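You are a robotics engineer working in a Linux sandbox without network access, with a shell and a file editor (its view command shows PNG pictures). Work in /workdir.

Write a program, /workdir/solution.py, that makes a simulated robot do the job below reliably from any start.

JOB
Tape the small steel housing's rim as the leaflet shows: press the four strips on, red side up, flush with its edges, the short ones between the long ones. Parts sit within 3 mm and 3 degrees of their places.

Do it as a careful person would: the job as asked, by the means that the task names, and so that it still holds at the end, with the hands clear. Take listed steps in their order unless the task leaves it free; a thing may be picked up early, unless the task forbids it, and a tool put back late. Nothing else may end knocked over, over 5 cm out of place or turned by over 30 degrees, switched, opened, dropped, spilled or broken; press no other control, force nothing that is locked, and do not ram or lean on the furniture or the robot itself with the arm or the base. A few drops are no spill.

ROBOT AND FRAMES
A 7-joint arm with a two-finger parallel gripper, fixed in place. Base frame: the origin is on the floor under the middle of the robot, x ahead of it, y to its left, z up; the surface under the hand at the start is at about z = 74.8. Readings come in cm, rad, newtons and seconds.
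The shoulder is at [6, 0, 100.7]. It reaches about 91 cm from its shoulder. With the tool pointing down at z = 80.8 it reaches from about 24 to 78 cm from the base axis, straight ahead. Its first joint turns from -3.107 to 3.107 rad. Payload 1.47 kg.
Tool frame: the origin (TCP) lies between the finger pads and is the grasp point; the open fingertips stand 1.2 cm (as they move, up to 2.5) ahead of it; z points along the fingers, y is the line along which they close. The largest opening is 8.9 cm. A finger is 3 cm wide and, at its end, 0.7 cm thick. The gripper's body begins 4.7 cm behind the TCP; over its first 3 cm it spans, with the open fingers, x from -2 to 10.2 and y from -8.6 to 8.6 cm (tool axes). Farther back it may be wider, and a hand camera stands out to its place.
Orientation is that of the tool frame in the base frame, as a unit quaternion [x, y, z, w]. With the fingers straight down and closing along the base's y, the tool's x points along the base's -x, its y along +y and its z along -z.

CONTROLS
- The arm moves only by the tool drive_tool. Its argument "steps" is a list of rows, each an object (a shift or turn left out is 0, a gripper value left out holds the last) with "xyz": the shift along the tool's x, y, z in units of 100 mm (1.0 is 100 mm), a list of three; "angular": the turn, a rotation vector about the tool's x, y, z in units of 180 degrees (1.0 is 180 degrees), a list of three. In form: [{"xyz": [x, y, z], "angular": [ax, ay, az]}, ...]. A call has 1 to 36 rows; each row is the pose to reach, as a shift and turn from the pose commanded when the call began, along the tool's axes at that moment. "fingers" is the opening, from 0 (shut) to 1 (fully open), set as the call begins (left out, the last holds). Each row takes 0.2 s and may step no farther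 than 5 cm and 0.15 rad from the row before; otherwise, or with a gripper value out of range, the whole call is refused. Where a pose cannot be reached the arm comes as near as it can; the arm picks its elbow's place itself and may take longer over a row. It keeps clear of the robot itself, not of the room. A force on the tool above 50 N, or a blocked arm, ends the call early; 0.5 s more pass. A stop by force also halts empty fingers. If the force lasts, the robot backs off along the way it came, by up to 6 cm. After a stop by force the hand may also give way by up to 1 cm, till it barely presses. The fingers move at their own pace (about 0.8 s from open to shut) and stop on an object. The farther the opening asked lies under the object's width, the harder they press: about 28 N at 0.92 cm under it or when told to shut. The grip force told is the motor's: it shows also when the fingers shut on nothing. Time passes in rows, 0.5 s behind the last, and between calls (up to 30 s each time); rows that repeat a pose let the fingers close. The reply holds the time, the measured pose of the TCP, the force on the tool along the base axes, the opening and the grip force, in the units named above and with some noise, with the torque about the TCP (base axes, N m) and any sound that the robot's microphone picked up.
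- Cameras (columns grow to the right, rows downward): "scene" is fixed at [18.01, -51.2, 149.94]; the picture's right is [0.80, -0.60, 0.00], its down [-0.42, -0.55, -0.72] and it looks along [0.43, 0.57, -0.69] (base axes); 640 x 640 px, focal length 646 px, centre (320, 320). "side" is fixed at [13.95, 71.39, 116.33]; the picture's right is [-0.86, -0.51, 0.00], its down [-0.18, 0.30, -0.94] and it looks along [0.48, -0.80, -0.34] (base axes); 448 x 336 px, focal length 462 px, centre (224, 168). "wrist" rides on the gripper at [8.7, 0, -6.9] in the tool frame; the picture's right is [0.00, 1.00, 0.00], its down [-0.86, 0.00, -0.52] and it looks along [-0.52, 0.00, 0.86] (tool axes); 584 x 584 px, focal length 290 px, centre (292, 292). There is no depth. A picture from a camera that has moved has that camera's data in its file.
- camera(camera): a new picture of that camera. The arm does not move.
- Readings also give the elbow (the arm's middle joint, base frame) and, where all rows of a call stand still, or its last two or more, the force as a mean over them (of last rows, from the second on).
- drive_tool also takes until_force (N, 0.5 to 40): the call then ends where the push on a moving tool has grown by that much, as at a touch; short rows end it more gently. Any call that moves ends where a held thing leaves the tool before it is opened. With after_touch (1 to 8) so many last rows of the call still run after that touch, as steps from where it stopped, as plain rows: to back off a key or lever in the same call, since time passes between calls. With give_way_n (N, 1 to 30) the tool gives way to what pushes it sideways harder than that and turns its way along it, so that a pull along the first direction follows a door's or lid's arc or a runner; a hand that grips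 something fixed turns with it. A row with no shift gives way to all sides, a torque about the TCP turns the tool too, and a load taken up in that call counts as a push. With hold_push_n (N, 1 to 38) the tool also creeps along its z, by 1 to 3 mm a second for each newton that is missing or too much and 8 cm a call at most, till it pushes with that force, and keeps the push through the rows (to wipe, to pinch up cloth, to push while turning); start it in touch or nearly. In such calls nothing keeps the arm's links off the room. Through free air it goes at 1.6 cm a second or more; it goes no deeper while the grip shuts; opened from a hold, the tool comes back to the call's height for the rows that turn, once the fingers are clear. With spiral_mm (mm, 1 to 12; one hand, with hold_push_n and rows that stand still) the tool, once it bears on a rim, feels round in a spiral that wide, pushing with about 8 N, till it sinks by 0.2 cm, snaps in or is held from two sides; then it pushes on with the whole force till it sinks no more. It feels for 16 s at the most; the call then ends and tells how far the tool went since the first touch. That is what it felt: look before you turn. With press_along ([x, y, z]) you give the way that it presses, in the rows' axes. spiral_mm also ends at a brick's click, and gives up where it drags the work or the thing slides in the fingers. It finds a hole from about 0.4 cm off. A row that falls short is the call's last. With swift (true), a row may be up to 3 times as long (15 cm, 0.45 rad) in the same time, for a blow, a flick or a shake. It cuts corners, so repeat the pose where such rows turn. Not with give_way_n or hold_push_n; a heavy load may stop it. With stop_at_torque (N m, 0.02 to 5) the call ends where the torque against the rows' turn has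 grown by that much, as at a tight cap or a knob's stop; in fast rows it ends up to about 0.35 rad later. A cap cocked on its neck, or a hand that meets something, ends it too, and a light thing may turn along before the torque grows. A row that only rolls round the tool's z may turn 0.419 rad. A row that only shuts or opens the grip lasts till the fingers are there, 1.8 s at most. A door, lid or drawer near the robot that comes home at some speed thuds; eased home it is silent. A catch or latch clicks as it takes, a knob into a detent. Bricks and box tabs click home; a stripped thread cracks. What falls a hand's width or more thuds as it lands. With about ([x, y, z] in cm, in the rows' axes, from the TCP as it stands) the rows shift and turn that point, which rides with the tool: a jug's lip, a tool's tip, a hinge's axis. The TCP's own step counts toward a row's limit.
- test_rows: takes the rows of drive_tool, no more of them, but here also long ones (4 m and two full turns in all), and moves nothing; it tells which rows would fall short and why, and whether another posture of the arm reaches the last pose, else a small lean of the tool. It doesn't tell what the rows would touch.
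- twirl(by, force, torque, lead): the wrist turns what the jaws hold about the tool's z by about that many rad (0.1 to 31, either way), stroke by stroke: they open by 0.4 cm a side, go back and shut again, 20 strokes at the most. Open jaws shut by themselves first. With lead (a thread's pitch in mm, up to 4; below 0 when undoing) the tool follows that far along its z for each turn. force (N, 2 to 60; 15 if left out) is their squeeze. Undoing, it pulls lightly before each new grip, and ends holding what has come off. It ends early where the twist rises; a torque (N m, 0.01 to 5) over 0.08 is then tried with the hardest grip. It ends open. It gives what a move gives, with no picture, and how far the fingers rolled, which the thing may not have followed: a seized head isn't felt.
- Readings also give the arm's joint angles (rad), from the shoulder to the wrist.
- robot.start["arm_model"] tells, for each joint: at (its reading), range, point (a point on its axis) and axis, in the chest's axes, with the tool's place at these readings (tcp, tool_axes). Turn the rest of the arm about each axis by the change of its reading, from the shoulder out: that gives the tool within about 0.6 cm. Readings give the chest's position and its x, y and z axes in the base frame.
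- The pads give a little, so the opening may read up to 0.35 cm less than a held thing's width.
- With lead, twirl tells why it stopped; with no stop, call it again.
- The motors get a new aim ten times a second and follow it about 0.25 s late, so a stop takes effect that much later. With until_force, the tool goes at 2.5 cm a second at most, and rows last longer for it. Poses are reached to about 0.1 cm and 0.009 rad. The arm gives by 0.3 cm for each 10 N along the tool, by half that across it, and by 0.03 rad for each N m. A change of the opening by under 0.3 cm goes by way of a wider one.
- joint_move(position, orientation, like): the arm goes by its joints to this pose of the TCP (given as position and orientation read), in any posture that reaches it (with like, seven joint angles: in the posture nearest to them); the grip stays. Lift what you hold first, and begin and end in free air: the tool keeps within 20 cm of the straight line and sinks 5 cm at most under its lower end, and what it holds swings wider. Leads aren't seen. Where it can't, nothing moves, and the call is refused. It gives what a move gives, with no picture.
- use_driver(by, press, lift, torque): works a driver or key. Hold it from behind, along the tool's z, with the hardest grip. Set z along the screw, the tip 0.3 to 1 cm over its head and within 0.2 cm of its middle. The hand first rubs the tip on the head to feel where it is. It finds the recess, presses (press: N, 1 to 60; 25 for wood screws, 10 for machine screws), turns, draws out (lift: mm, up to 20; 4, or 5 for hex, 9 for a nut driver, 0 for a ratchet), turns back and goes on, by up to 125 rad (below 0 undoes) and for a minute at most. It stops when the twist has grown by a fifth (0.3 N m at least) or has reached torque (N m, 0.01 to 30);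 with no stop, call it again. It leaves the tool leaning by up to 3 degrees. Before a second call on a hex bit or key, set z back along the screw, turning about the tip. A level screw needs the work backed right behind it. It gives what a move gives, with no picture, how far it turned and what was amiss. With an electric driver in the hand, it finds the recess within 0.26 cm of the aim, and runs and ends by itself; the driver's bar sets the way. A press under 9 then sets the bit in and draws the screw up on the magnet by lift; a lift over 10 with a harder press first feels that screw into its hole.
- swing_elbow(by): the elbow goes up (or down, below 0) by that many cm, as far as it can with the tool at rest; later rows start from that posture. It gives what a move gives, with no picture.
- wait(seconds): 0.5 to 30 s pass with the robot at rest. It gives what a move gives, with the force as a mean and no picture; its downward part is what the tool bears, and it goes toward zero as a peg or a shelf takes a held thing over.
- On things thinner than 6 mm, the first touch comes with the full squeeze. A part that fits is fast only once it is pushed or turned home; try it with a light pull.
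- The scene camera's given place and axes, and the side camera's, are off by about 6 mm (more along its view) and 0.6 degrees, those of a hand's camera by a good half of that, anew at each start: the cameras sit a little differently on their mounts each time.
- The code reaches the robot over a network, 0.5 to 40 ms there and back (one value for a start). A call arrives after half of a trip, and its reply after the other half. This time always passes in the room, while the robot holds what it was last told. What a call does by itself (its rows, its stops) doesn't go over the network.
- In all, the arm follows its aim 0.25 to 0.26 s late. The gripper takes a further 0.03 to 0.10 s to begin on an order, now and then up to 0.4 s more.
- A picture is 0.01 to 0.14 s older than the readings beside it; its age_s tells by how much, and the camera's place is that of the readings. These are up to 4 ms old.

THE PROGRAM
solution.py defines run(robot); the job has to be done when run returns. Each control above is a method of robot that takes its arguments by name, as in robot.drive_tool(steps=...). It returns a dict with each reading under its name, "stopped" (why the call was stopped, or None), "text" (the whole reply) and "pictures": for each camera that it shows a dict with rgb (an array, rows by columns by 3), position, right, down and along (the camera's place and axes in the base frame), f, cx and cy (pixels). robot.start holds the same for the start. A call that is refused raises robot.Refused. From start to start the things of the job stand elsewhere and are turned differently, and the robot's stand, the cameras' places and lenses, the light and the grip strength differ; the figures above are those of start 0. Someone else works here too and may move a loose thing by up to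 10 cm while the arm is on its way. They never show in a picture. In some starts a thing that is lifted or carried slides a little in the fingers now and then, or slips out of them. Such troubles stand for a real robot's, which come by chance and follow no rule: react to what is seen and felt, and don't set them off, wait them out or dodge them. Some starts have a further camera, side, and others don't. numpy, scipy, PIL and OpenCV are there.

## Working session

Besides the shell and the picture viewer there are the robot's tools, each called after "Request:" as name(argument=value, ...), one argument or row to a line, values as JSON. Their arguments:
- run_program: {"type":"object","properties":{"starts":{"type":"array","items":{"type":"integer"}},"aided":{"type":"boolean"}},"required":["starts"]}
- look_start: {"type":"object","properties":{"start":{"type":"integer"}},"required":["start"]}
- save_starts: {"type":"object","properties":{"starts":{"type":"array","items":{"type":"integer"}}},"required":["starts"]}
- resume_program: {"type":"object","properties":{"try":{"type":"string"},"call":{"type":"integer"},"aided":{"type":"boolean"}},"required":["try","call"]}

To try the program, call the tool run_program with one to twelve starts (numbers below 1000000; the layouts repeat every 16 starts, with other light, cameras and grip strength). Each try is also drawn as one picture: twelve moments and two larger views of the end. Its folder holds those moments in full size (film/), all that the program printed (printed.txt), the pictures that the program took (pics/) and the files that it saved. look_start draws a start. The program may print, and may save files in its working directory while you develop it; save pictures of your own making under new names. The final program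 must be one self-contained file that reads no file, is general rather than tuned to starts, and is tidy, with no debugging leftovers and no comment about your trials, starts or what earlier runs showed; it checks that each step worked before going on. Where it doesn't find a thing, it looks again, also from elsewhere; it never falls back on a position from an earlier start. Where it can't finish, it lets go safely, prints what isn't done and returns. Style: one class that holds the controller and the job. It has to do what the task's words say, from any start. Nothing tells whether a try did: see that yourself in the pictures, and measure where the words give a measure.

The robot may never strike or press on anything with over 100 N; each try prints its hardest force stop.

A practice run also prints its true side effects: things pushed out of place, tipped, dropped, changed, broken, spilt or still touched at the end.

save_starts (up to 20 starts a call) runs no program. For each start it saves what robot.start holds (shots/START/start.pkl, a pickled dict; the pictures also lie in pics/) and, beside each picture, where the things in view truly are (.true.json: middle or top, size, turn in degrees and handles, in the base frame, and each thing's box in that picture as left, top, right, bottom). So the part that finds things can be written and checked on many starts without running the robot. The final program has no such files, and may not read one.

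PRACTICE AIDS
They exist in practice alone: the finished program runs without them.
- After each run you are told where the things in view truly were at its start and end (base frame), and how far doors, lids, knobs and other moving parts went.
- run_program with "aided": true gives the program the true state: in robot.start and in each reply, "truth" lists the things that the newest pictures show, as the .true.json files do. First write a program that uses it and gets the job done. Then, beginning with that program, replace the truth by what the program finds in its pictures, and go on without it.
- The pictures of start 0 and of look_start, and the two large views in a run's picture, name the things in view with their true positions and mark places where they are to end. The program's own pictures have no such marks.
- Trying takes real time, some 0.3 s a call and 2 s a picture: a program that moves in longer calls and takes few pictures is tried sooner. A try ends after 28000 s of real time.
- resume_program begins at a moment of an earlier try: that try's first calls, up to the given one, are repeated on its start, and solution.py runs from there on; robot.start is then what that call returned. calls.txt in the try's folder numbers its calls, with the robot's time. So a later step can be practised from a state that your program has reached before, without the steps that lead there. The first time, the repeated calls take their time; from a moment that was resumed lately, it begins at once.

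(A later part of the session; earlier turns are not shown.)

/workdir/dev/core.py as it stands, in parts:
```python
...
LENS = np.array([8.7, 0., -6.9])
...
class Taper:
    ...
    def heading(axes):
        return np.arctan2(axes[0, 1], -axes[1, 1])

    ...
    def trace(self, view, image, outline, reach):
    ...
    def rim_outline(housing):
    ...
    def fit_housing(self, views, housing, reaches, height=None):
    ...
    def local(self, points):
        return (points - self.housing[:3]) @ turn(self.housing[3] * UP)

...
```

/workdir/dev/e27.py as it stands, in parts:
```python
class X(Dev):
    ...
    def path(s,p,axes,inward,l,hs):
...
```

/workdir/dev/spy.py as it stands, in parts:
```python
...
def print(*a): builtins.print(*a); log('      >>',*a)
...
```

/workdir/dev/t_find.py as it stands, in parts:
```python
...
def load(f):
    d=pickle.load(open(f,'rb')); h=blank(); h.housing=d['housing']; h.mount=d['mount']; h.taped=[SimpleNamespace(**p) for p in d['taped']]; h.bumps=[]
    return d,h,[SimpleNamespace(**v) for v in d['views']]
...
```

View /tmp/a.png

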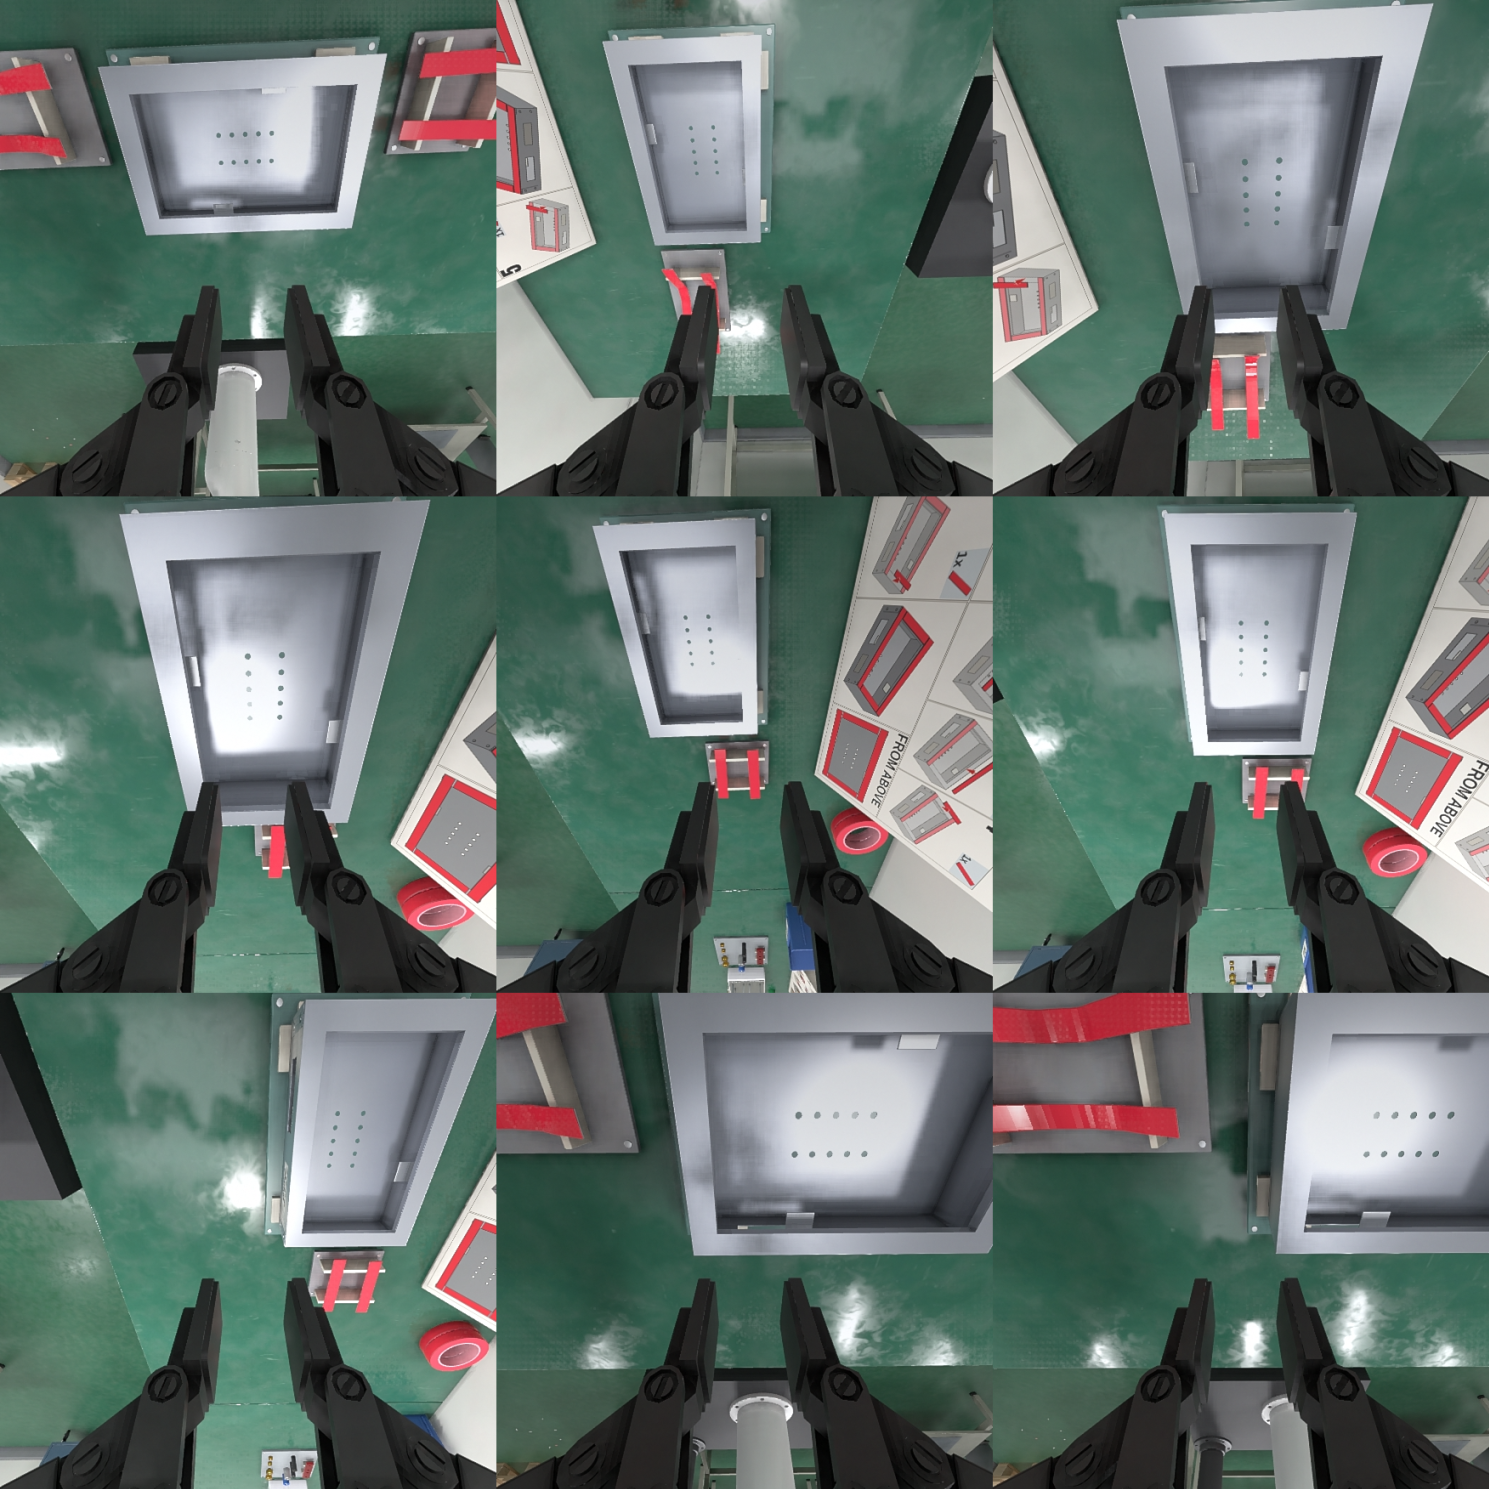

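```bash
cd /workdir; cat > dev/t_res.py <<'EOF'
import sys,glob,pickle,time; sys.path.insert(0,'dev')
from core import *
np.set_printoptions(precision=2,suppress=True,linewidth=200)
for f in sys.argv[1:]:
    d=pickle.load(open(f,'rb')); V=[SimpleNamespace(**v) for v in d['views']]
    h=Taper.__new__(Taper); h.mount=d['mount'].copy(); h.taped=[]; h.bumps=[]
    print(f,d['housing'][:3],np.degrees(d['housing'][3]),d['true']['centre'])
    for sel in (range(5),range(9),):
      for hh in (d['height'],82.2,None):
        h.mount=d['mount'].copy()
        g,q=h.fit_housing([V[i] for i in sel],d['housing'],(.25,.12,.1),hh)
        print(len(sel),hh and round(hh,2),g[:3],round(np.degrees(g[3]),2),h.mount[:3],np.degrees(h.mount[3:]),round(q,2))
    h.mount=d['mount'].copy(); g,q=h.fit_housing(V[:9],d['housing'],(.25,.12,.1),82.2)
    for v in V:
        im=cv2.GaussianBlur(v.rgb.astype(np.float32),(0,0),.7); e=h.trace(v,im,h.rim_outline(g),.15)
        print('  ',v.tool[0],np.array([np.median(e.shift[k*24:k*24+24][e.found[k*24:k*24+24]]) if e.found[k*24:k*24+24].sum()>5 else np.nan for k in range(8)]), 'lens',v.tool[1].T@(v.eye-v.tool[0]),np.degrees(Rotation.from_matrix(v.tool[1].T@v.axes).as_rotvec()))
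EOF
python dev/t_res.py runs/047_start*/h.pkl; grep -A12 -- '--- 4 camera' runs/047_start0/replies.txt | cut -c1-300
```

```text
runs/047_start0/h.pkl [57.26 -4.55 82.17] -90.1082078564445 [57.3, -4.7, 78.7]
5 82.17 [57.26 -4.55 82.17] -90.11 [-0.25 -0.39  0.99] [-0.39  0.18  0.35] 0.98
5 82.2 [57.26 -4.55 82.2 ] -90.11 [-0.25 -0.38  0.96] [-0.39  0.18  0.35] 0.98
5 None [57.26 -4.55 82.84] -90.12 [-0.24 -0.05  0.42] [-0.39  0.16  0.35] 0.98
9 82.17 [57.25 -4.56 82.17] -89.97 [-0.31 -0.39  0.98] [-0.4   0.3   0.29] 0.98
9 82.2 [57.25 -4.56 82.2 ] -89.97 [-0.31 -0.37  0.95] [-0.4   0.3   0.29] 0.98
9 None [57.25 -4.56 82.87] -89.96 [-0.31 -0.02  0.38] [-0.39  0.3   0.28] 0.98
   [ 54.2   -5.01 101.82] [ 0.15  0.19  0.78 -0.23  0.    0.1  -0.33  0.8 ] lens [ 8.63 -0.11 -6.94] [-24.41 -24.52  87.62]
   [ 51.21  -2.86 108.45] [ 0.06  0.15  0.58 -0.51 -0.07  0.28 -0.15  0.56] lens [ 8.58  0.07 -6.94] [-24.48 -24.47  87.61]
   [59.3  -4.63 93.16] [ 0.15  0.93   nan  0.75 -0.02 -0.49   nan -0.76] lens [ 8.59  0.03 -6.96] [-24.51 -24.52  87.48]
   [55.77 -4.86 93.49] [-0.06  0.24 -0.25   nan  0.12  0.24  0.37   nan] lens [ 8.73 -0.05 -6.92] [-24.29 -24.34  87.54]
   [ 63.87  -7.3  108.22] [-0.08  0.1   0.41 -0.22  0.2   0.27 -0.18  0.62] lens [ 8.75 -0.05 -6.93] [-24.23 -24.35  87.61]
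   [ 55.71  -6.87 103.56] [-0.03  0.07  0.02  0.07  0.17  0.41  0.15  0.31] lens [ 8.74 -0.03 -6.93] [-24.26 -24.31  87.63]
   [ 44.62  -7.46 103.66] [-0.04  0.36  0.25  0.02  0.02  0.18  0.    0.31] lens [ 8.74 -0.03 -6.92] [-24.24 -24.31  87.68]
   [52.34  3.02 92.75] [ 0.19   nan -0.34   nan -0.01  0.23  0.55   nan] lens [ 8.6  -0.05 -6.95] [-24.29 -24.56  87.53]
   [52.27  9.99 92.99] [ 0.22   nan  0.06   nan  0.02  0.19 -0.03   nan] lens [ 8.62 -0.07 -6.96] [-24.37 -24.47  87.55]
   [ 53.78  -4.64 101.11] [ 0.05  0.08  1.45 -0.97  0.06  0.1  -0.97  1.49] lens [ 8.62 -0.07 -6.94] [-24.35 -24.48  87.61]
runs/047_start7/h.pkl [57.35 -9.56 82.18] -89.98918880080741 [57.3, -9.7, 78.7]
5 82.18 [57.35 -9.56 82.18] -89.99 [ 0.23  0.11 -0.39] [-0.08  0.2  -0.17] 0.98
5 82.2 [57.35 -9.56 82.2 ] -89.99 [ 0.23  0.12 -0.4 ] [-0.08  0.2  -0.17] 0.98
5 None [57.35 -9.56 81.75] -90.0 [ 0.22 -0.11 -0.02] [-0.08  0.2  -0.16] 0.98
9 82.18 [57.35 -9.57 82.18] -89.96 [ 0.2   0.11 -0.39] [-0.1   0.23 -0.15] 0.98
9 82.2 [57.35 -9.57 82.2 ] -89.96 [ 0.2   0.12 -0.41] [-0.1   0.23 -0.15] 0.98
9 None [57.35 -9.57 81.47] -89.97 [ 0.2  -0.26  0.22] [-0.09  0.23 -0.15] 0.98
   [ 53.76  -9.63 101.92] [0.03 0.03 0.13 0.24 0.   0.27 0.26 0.22] lens [ 8.74 -0.09 -6.93] [-24.42 -24.39  87.5 ]
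   [ 50.63  -7.56 106.73] [-0.06  0.22  0.46 -0.19 -0.06  0.13  0.01  0.28] lens [ 8.6  -0.04 -6.94] [-24.44 -24.51  87.6 ]
   [59.04 -8.94 91.83] [-0.03  0.46   nan -0.09  0.07 -0.11   nan -0.14] lens [ 8.57 -0.06 -6.98] [-24.3  -24.45  87.58]
   [55.38 -9.58 91.87] [ 0.07  0.06 -0.01   nan  0.08  0.38  0.17   nan] lens [ 8.74  0.04 -6.94] [-24.32 -24.38  87.6 ]
   [ 63.66 -11.08 106.91] [ 0.02 -0.04  0.05  0.04 -0.    0.26  0.02  0.38] lens [ 8.78  0.02 -6.91] [-24.41 -24.47  87.51]
   [ 56.08 -12.35 103.47] [-0.06  0.38  0.48  0.35  0.14  0.08  0.1   0.36] lens [ 8.77  0.03 -6.97] [-24.4  -24.38  87.51]
   [ 44.82 -12.45 103.38] [ 0.11  0.02  0.3  -0.1  -0.25  0.43  0.06  0.36] lens [ 8.78  0.02 -6.94] [-24.37 -24.38  87.57]
   [52.16 -1.96 93.03] [ 0.02  0.68 -0.11  0.73  0.11 -0.35  0.41 -0.41] lens [ 8.7  -0.08 -6.96] [-24.39 -24.48  87.65]
   [52.47  4.99 93.18] [ 0.37 -0.16 -0.07   nan -0.1   0.43  0.11   nan] lens [ 8.69 -0.08 -6.94] [-24.29 -24.48  87.54]
   [ 54.12  -9.57 101.39] [-0.82  1.58  1.51 -0.89  0.9  -0.99 -1.06  1.43] lens [ 8.73 -0.12 -6.96] [-24.42 -24.47  87.57]
--- 4 camera {'camera': 'wrist'}
taken
--- 5 drive_tool {'steps': [{'xyz': [-0.02213502760588192, -0.01694584151279599, -0.04629580065972734], 'angular': [-0.00011391011252426592, 2.5428786422290957e-05, 0.
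time_s: 15.3
position: [51.21, -2.86, 108.45]
orientation: [-0.697, 0.718, -0.002, 0.0]
force: [0.2, 0.1, 0.8]
moment: [0.03, 0.02, 0.0]
width: 3.03
gripper_force: 0.1
joint angles: [0.0, -0.089, -0.058, 1.805, -0.009, 1.424, 1.545]
elbow: [8.44, -0.23, 130.66]
joints allow a turn about the tool's z of: [1.396, -4.538]
```

```bash
cd /workdir; cat > dev/t_off.py <<'EOF'
import sys,glob,pickle,time; sys.path.insert(0,'dev')
from core import *
np.set_printoptions(precision=3,suppress=True,linewidth=200)
for r in sys.argv[1:]:
    V=[]
    for f in sorted(glob.glob(r+'/*.pkl')): V+=[SimpleNamespace(**v) for v in pickle.load(open(f,'rb'))['views']]
    A=np.vstack([np.hstack([v.tool[1],np.eye(3)]) for v in V]); b=np.concatenate([v.eye-v.tool[0] for v in V])
    A=np.vstack([A,[0,0,1,0,0,0]]); b=np.r_[b,-6.94]
    x=np.linalg.lstsq(A,b,rcond=None)[0]; res=(A@x-b)[:-1].reshape(-1,3)
    M=Rotation.from_matrix([v.tool[1].T@v.axes for v in V]).mean().as_matrix()
    W=np.array([np.degrees(Rotation.from_matrix(v.axes@(v.tool[1]@M).T).as_rotvec()) for v in V])
    print(r,len(V),'lens',x[:3],'offset',x[3:],'res',res.std(0),'rot',np.degrees(Rotation.from_matrix(M).as_rotvec()),W.mean(0),W.std(0))
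    if len(sys.argv)<4:
        for v,e,w in zip(V,res,W): print(v.tool[0],round(np.degrees(Taper.heading(v.tool[1]))),e,w)
EOF
python dev/t_off.py runs/047_start* runs/046_start*;  python dev/t_off.py runs/046_start7 | head -50
```

```text
runs/047_start0 10 lens [ 8.66   0.005 -6.94 ] offset [-0.044  0.08  -0.001] res [0.012 0.015 0.013] rot [-24.341 -24.434  87.586] [ 0.093  0.024 -0.   ] [0.059 0.039 0.046]
runs/047_start7 10 lens [ 8.676 -0.008 -6.94 ] offset [0.035 0.09  0.006] res [0.014 0.016 0.02 ] rot [-24.376 -24.439  87.564] [ 0.014 -0.006  0.   ] [0.05  0.03  0.049]
runs/046_start0 18 lens [ 8.667  0.012 -6.939] offset [-0.052  0.074  0.   ] res [0.014 0.016 0.02 ] rot [-24.32  -24.365  87.623] [ 0.056 -0.009  0.002] [0.063 0.051 0.057]
runs/046_start2 36 lens [ 8.662  0.002 -6.938] offset [-0.072 -0.081  0.002] res [0.018 0.012 0.017] rot [-24.406 -24.439  87.657] [-0.045  0.012 -0.009] [0.047 0.056 0.058]
runs/046_start5 21 lens [ 8.676 -0.007 -6.94 ] offset [-0.038 -0.078 -0.002] res [0.015 0.016 0.021] rot [-24.461 -24.406  87.513] [-0.021 -0.003 -0.004] [0.05  0.038 0.049]
runs/046_start7 57 lens [ 8.67   0.003 -6.918] offset [0.041 0.096 0.022] res [0.016 0.017 0.019] rot [-24.406 -24.443  87.603] [0.038 0.006 0.001] [0.047 0.048 0.043]
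runs/046_start7 57 lens [ 8.67   0.003 -6.918] offset [0.041 0.096 0.022] res [0.016 0.017 0.019] rot [-24.406 -24.443  87.603] [0.038 0.006 0.001] [0.047 0.048 0.043]
[ 70.51  15.82 104.55] 90 [-0.037 -0.016  0.008] [ 0.023 -0.011 -0.09 ]
[ 59.57  22.82 103.8 ] 90 [-0.017  0.021 -0.03 ] [ 0.032 -0.034  0.088]
[ 49.2   15.57 104.38] 90 [-0.016  0.007  0.047] [-0.008  0.088 -0.001]
[ 48.8   20.83 103.25] 90 [-0.017  0.006  0.038] [0.019 0.013 0.004]
[ 58.83  28.4  102.68] 90 [ 0.02  -0.004 -0.03 ] [ 0.109  0.004 -0.003]
[ 70.18  20.55 103.37] 89 [ 0.003 -0.005  0.001] [ 0.011 -0.03  -0.007]
[ 49.66  18.16 101.76] 90 [0.003 0.016 0.   ] [ 0.086 -0.075 -0.017]
[ 59.    24.9  101.33] 89 [-0.004 -0.01   0.   ] [0.053 0.082 0.055]
[ 68.27  17.97 101.81] 90 [ 0.023 -0.014 -0.01 ] [ 0.06  -0.068  0.007]
[ 70.64 -30.32 103.71] 93 [-0.01   0.004 -0.031] [ 0.112 -0.004  0.02 ]
[ 59.44 -31.   103.72] 90 [ 0.007  0.008 -0.019] [ 0.071 -0.027 -0.059]
[ 49.43 -38.46 104.44] 90 [0.01  0.005 0.003] [ 0.108 -0.042  0.03 ]
[ 58.13 -28.68  92.21] -89 [-0.025 -0.013 -0.01 ] [-0.029  0.081 -0.002]
[ 66.17 -32.59  93.24] -91 [ 0.01  -0.013  0.013] [ 0.085 -0.002  0.026]
[ 72.5  -28.14  92.41] -89 [0.021 0.012 0.016] [ 0.04   0.037 -0.023]
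[ 67.81 -21.22 103.2 ] -34 [-0.017 -0.04   0.002] [0.013 0.096 0.104]
[ 55.65 -25.24 101.83] -34 [-0.021  0.045  0.01 ] [0.087 0.015 0.006]
[ 56.52 -38.15 103.35] -34 [ 0.031 -0.021 -0.007] [ 0.051 -0.017  0.048]
[ 58.35 -28.63  92.32] -89 [-0.002 -0.001  0.006] [-0.044  0.023 -0.006]
[ 66.2  -32.5   93.19] -92 [0.    0.011 0.005] [ 0.004  0.079 -0.039]
[ 72.42 -28.29  92.55] -88 [0.013 0.029 0.006] [0.148 0.004 0.041]
[ 70.5  -30.75 103.81] -88 [-0.011  0.008  0.007] [-0.003  0.066 -0.047]
[ 59.4  -27.55 102.86] -90 [ 0.002 -0.021  0.017] [-0.041 -0.022  0.011]
[ 49.53 -34.89 104.29] -90 [-0.007  0.005 -0.011] [ 0.076 -0.022 -0.006]
[ 49.21  19.07 104.46] -90 [-0.011  0.026 -0.012] [ 0.025  0.051 -0.048]
[ 59.44  11.8  103.71] -90 [ 0.002  0.001 -0.008] [ 0.088 -0.061  0.017]
[ 70.68  19.26 104.56] -90 [0.02  0.008 0.016] [-0.025  0.034 -0.044]
[ 49.07  -7.63 104.36] -90 [ 0.013 -0.003  0.033] [-0.016  0.043 -0.022]
[ 39.4  -15.08 103.92] -90 [-0.014  0.014  0.011] [-0.006  0.073 -0.057]
[ 29.5   -7.72 104.17] -90 [-0.012  0.005  0.026] [ 0.101  0.039 -0.036]
[ 47.39  -7.76 104.16] -90 [ 0.012  0.026 -0.014] [ 0.019 -0.06   0.065]
[ 57.41 -15.3  103.69] -90 [ 0.004 -0.015  0.006] [ 0.066  0.05  -0.091]
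[ 67.34  -7.57 104.38] -90 [ 0.    -0.014 -0.017] [-0.031  0.06   0.053]
[ 47.39 -32.93 104.42] -90 [-0.008 -0.004  0.013] [0.105 0.077 0.015]
[ 37.12 -40.14 103.71] -90 [ 0.011 -0.011  0.003] [ 0.067 -0.023 -0.024]
[ 27.62 -32.6  104.31] -90 [0.022 0.006 0.02 ] [0.04  0.016 0.028]
[ 27.23  17.14 104.48] -90 [-0.018  0.026  0.026] [0.066 0.04  0.058]
[ 37.44   9.82 103.97] -90 [0.017 0.006 0.006] [-0.059 -0.019 -0.012]
[ 47.3   17.26 104.17] -90 [ 0.008 -0.014  0.008] [ 0.046 -0.021  0.038]
[ 56.49 -28.36  98.44] 0 [ 0.009 -0.008  0.002] [ 0.117  0.037 -0.083]
[ 50.7  -36.75  96.79] 0 [-0.003  0.003 -0.02 ] [ 0.056 -0.099  0.019]
[ 56.48 -45.92  98.5 ] 0 [-0.018 -0.003  0.028] [ 0.021  0.002 -0.023]
[56.42  9.38 98.09] 0 [ 0.003 -0.031  0.015] [-0.017  0.061  0.002]
[61.96 17.47 98.38] 0 [-0.011  0.002 -0.005] [ 0.069 -0.031 -0.011]
[56.39 25.5  98.1 ] 0 [-0.014 -0.037 -0.009] [ 0.02  -0.023 -0.042]
[36.22 -1.65 98.41] 0 [ 0.009 -0.027  0.002] [-0.021 -0.005 -0.04 ]
[42.08 -9.47 98.32] 0 [-0.011 -0.035 -0.035] [ 0.034 -0.067  0.068]
[ 36.29 -17.33  98.3 ] 0 [ 0.017 -0.001 -0.012] [ 0.024 -0.029  0.057]
[ 54.39 -17.91  98.2 ] 0 [-0.003  0.026 -0.002] [ 0.015  0.041 -0.027]
```

```bash
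cd /workdir; cat > dev/t_res2.py <<'EOF'
import sys,glob,pickle,time; sys.path.insert(0,'dev')
from core import *
np.set_printoptions(precision=2,suppress=True,linewidth=200)
for f in sys.argv[1:]:
    d=pickle.load(open(f,'rb')); V=[SimpleNamespace(**v) for v in d['views']]
    h=Taper.__new__(Taper); h.taped=[]; h.bumps=[]
    for v in V: v.eye=v.tool[0]+v.tool[1]@LENS
    for sel in (range(5),range(9)):
        h.mount=np.zeros(6)
        g,q=h.fit_housing([V[i] for i in sel],d['housing'],(.9,.5,.25,.12,.1),d['height'])
        print(len(sel),g[:3],round(np.degrees(g[3]),2),h.mount[:3],np.degrees(h.mount[3:]),round(q,2))
        h.housing=g
        print('   clamps',[round(float((h.local(c[2])-[c[0],c[1],0])[int(abs(c[1])>1)]),2) for c in d['clamps']])
    for v in V:
        im=cv2.GaussianBlur(v.rgb.astype(np.float32),(0,0),.7); e=h.trace(v,im,h.rim_outline(g),.15)
        print('  ',v.tool[0],np.array([np.median(e.shift[k*24:k*24+24][e.found[k*24:k*24+24]]) if e.found[k*24:k*24+24].sum()>5 else np.nan for k in range(8)]))
EOF
python dev/t_res2.py runs/047_start*/h.pkl
```

```text
5 [57.3  -4.64 82.17] -89.95 [-0.3  -0.31  0.99] [-0.32  0.3   0.26] 0.98
   clamps [0.04, 0.02, -0.03, -0.02, -0.04]
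9 [57.3  -4.63 82.17] -90.02 [-0.29 -0.32  0.97] [-0.36  0.26  0.32] 0.98
   clamps [0.03, 0.03, -0.02, -0.02, -0.03]
   [ 54.2   -5.01 101.82] [ 0.2  -0.03  0.37  0.1  -0.06  0.33  0.11  0.39]
   [ 51.21  -2.86 108.45] [-0.08  0.27  0.45 -0.17  0.04  0.13 -0.01  0.27]
   [59.3  -4.63 93.16] [ 0.29  0.39   nan  0.38 -0.2  -0.01   nan -0.46]
   [55.77 -4.86 93.49] [-0.    0.4  -0.15   nan  0.13  0.12  0.34   nan]
   [ 63.87  -7.3  108.22] [-0.08  0.13  0.34 -0.18  0.19  0.23 -0.11  0.59]
   [ 55.71  -6.87 103.56] [0.06 0.02 0.08 0.07 0.08 0.46 0.11 0.32]
   [ 44.62  -7.46 103.66] [-0.    0.39  0.18  0.11 -0.    0.11  0.08  0.18]
   [52.34  3.02 92.75] [-0.05   nan  0.01   nan  0.23  0.    0.24   nan]
   [52.27  9.99 92.99] [ 0.2    nan  0.19   nan -0.01  0.81 -0.19   nan]
   [ 53.78  -4.64 101.11] [ 0.02  0.1   1.49 -1.02  0.1   0.08 -1.    1.53]
5 [57.31 -9.65 82.18] -89.89 [ 0.2   0.22 -0.39] [ 0.07  0.26 -0.25] 0.98
   clamps [0.02, 0.05, -0.06, 0.06, -0.04]
9 [57.31 -9.65 82.18] -90.0 [ 0.21  0.2  -0.4 ] [ 0.01  0.2  -0.15] 0.98
   clamps [-0.0, 0.06, -0.06, 0.06, -0.04]
   [ 53.76  -9.63 101.92] [ 0.21 -0.19  0.23  0.38 -0.21  0.51  0.19  0.08]
   [ 50.63  -7.56 106.73] [-0.09  0.25  0.35 -0.03 -0.01  0.08  0.1   0.13]
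   [59.04 -8.94 91.83] [-0.15  0.11   nan -0.09  0.13  0.15   nan -0.16]
   [55.38 -9.58 91.87] [ 0.27  0.08  0.06   nan -0.01  0.37  0.21   nan]
   [ 63.66 -11.08 106.91] [ 0.06  0.11  0.18  0.1  -0.05  0.13 -0.04  0.28]
   [ 56.08 -12.35 103.47] [-0.16  0.35  0.44  0.15  0.25  0.08  0.17  0.51]
   [ 44.82 -12.45 103.38] [-0.02  0.13  0.08 -0.06 -0.08  0.28  0.31  0.31]
   [52.16 -1.96 93.03] [-0.1   0.56  0.03  0.28  0.22 -0.17  0.21 -0.01]
   [52.47  4.99 93.18] [ 0.25  0.13  0.01   nan -0.01  0.23  0.06   nan]
   [ 54.12  -9.57 101.39] [-0.82  1.32  1.12 -0.64  0.84 -0.74 -0.66  1.11]
```

```bash
cd /workdir; ls runs/046_start7/*.pkl; ls runs/046_start7/pics | grep png | tail -30 | tr '\n' ' '; python - <<'EOF'
import pickle,cv2,numpy as np
ims=[]
for n in (263,269):
    d=pickle.load(open(f'runs/046_start7/f_{n}.pkl','rb'))
    ims.append(np.hstack([v['rgb'][:,:,::-1] for v in d['views']]))
cv2.imwrite('/tmp/a.png',np.vstack(ims))
EOF
```

```text
runs/046_start7/f_025.pkl
runs/046_start7/f_043.pkl
runs/046_start7/f_115.pkl
runs/046_start7/f_184.pkl
runs/046_start7/f_245.pkl
runs/046_start7/f_263.pkl
runs/046_start7/f_269.pkl
runs/046_start7/f_275.pkl
runs/046_start7/f_281.pkl
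runs/046_start7/f_287.pkl
runs/046_start7/f_293.pkl
runs/046_start7/f_299.pkl
runs/046_start7/f_305.pkl
runs/046_start7/f_311.pkl
runs/046_start7/f_317.pkl
runs/046_start7/f_323.pkl
runs/046_start7/f_329.pkl
runs/046_start7/f_335.pkl
runs/046_start7/f_341.pkl
323_wrist.png 325_wrist.png 327_wrist.png 329_wrist.png 332_wrist.png 334_wrist.png 336_wrist.png 338_wrist.png 340_wrist.png 342_wrist.png 344_wrist.png 346_wrist.png 349_wrist.png 351_wrist.png 353_wrist.png 355_wrist.png 357_wrist.png 359_wrist.png 361_wrist.png 363_wrist.png 365_wrist.png 367_wrist.png 369_wrist.png 372_wrist.png 374_wrist.png 376_wrist.png 378_wrist.png 380_wrist.png 382_wrist.png 387_wrist.png 
```

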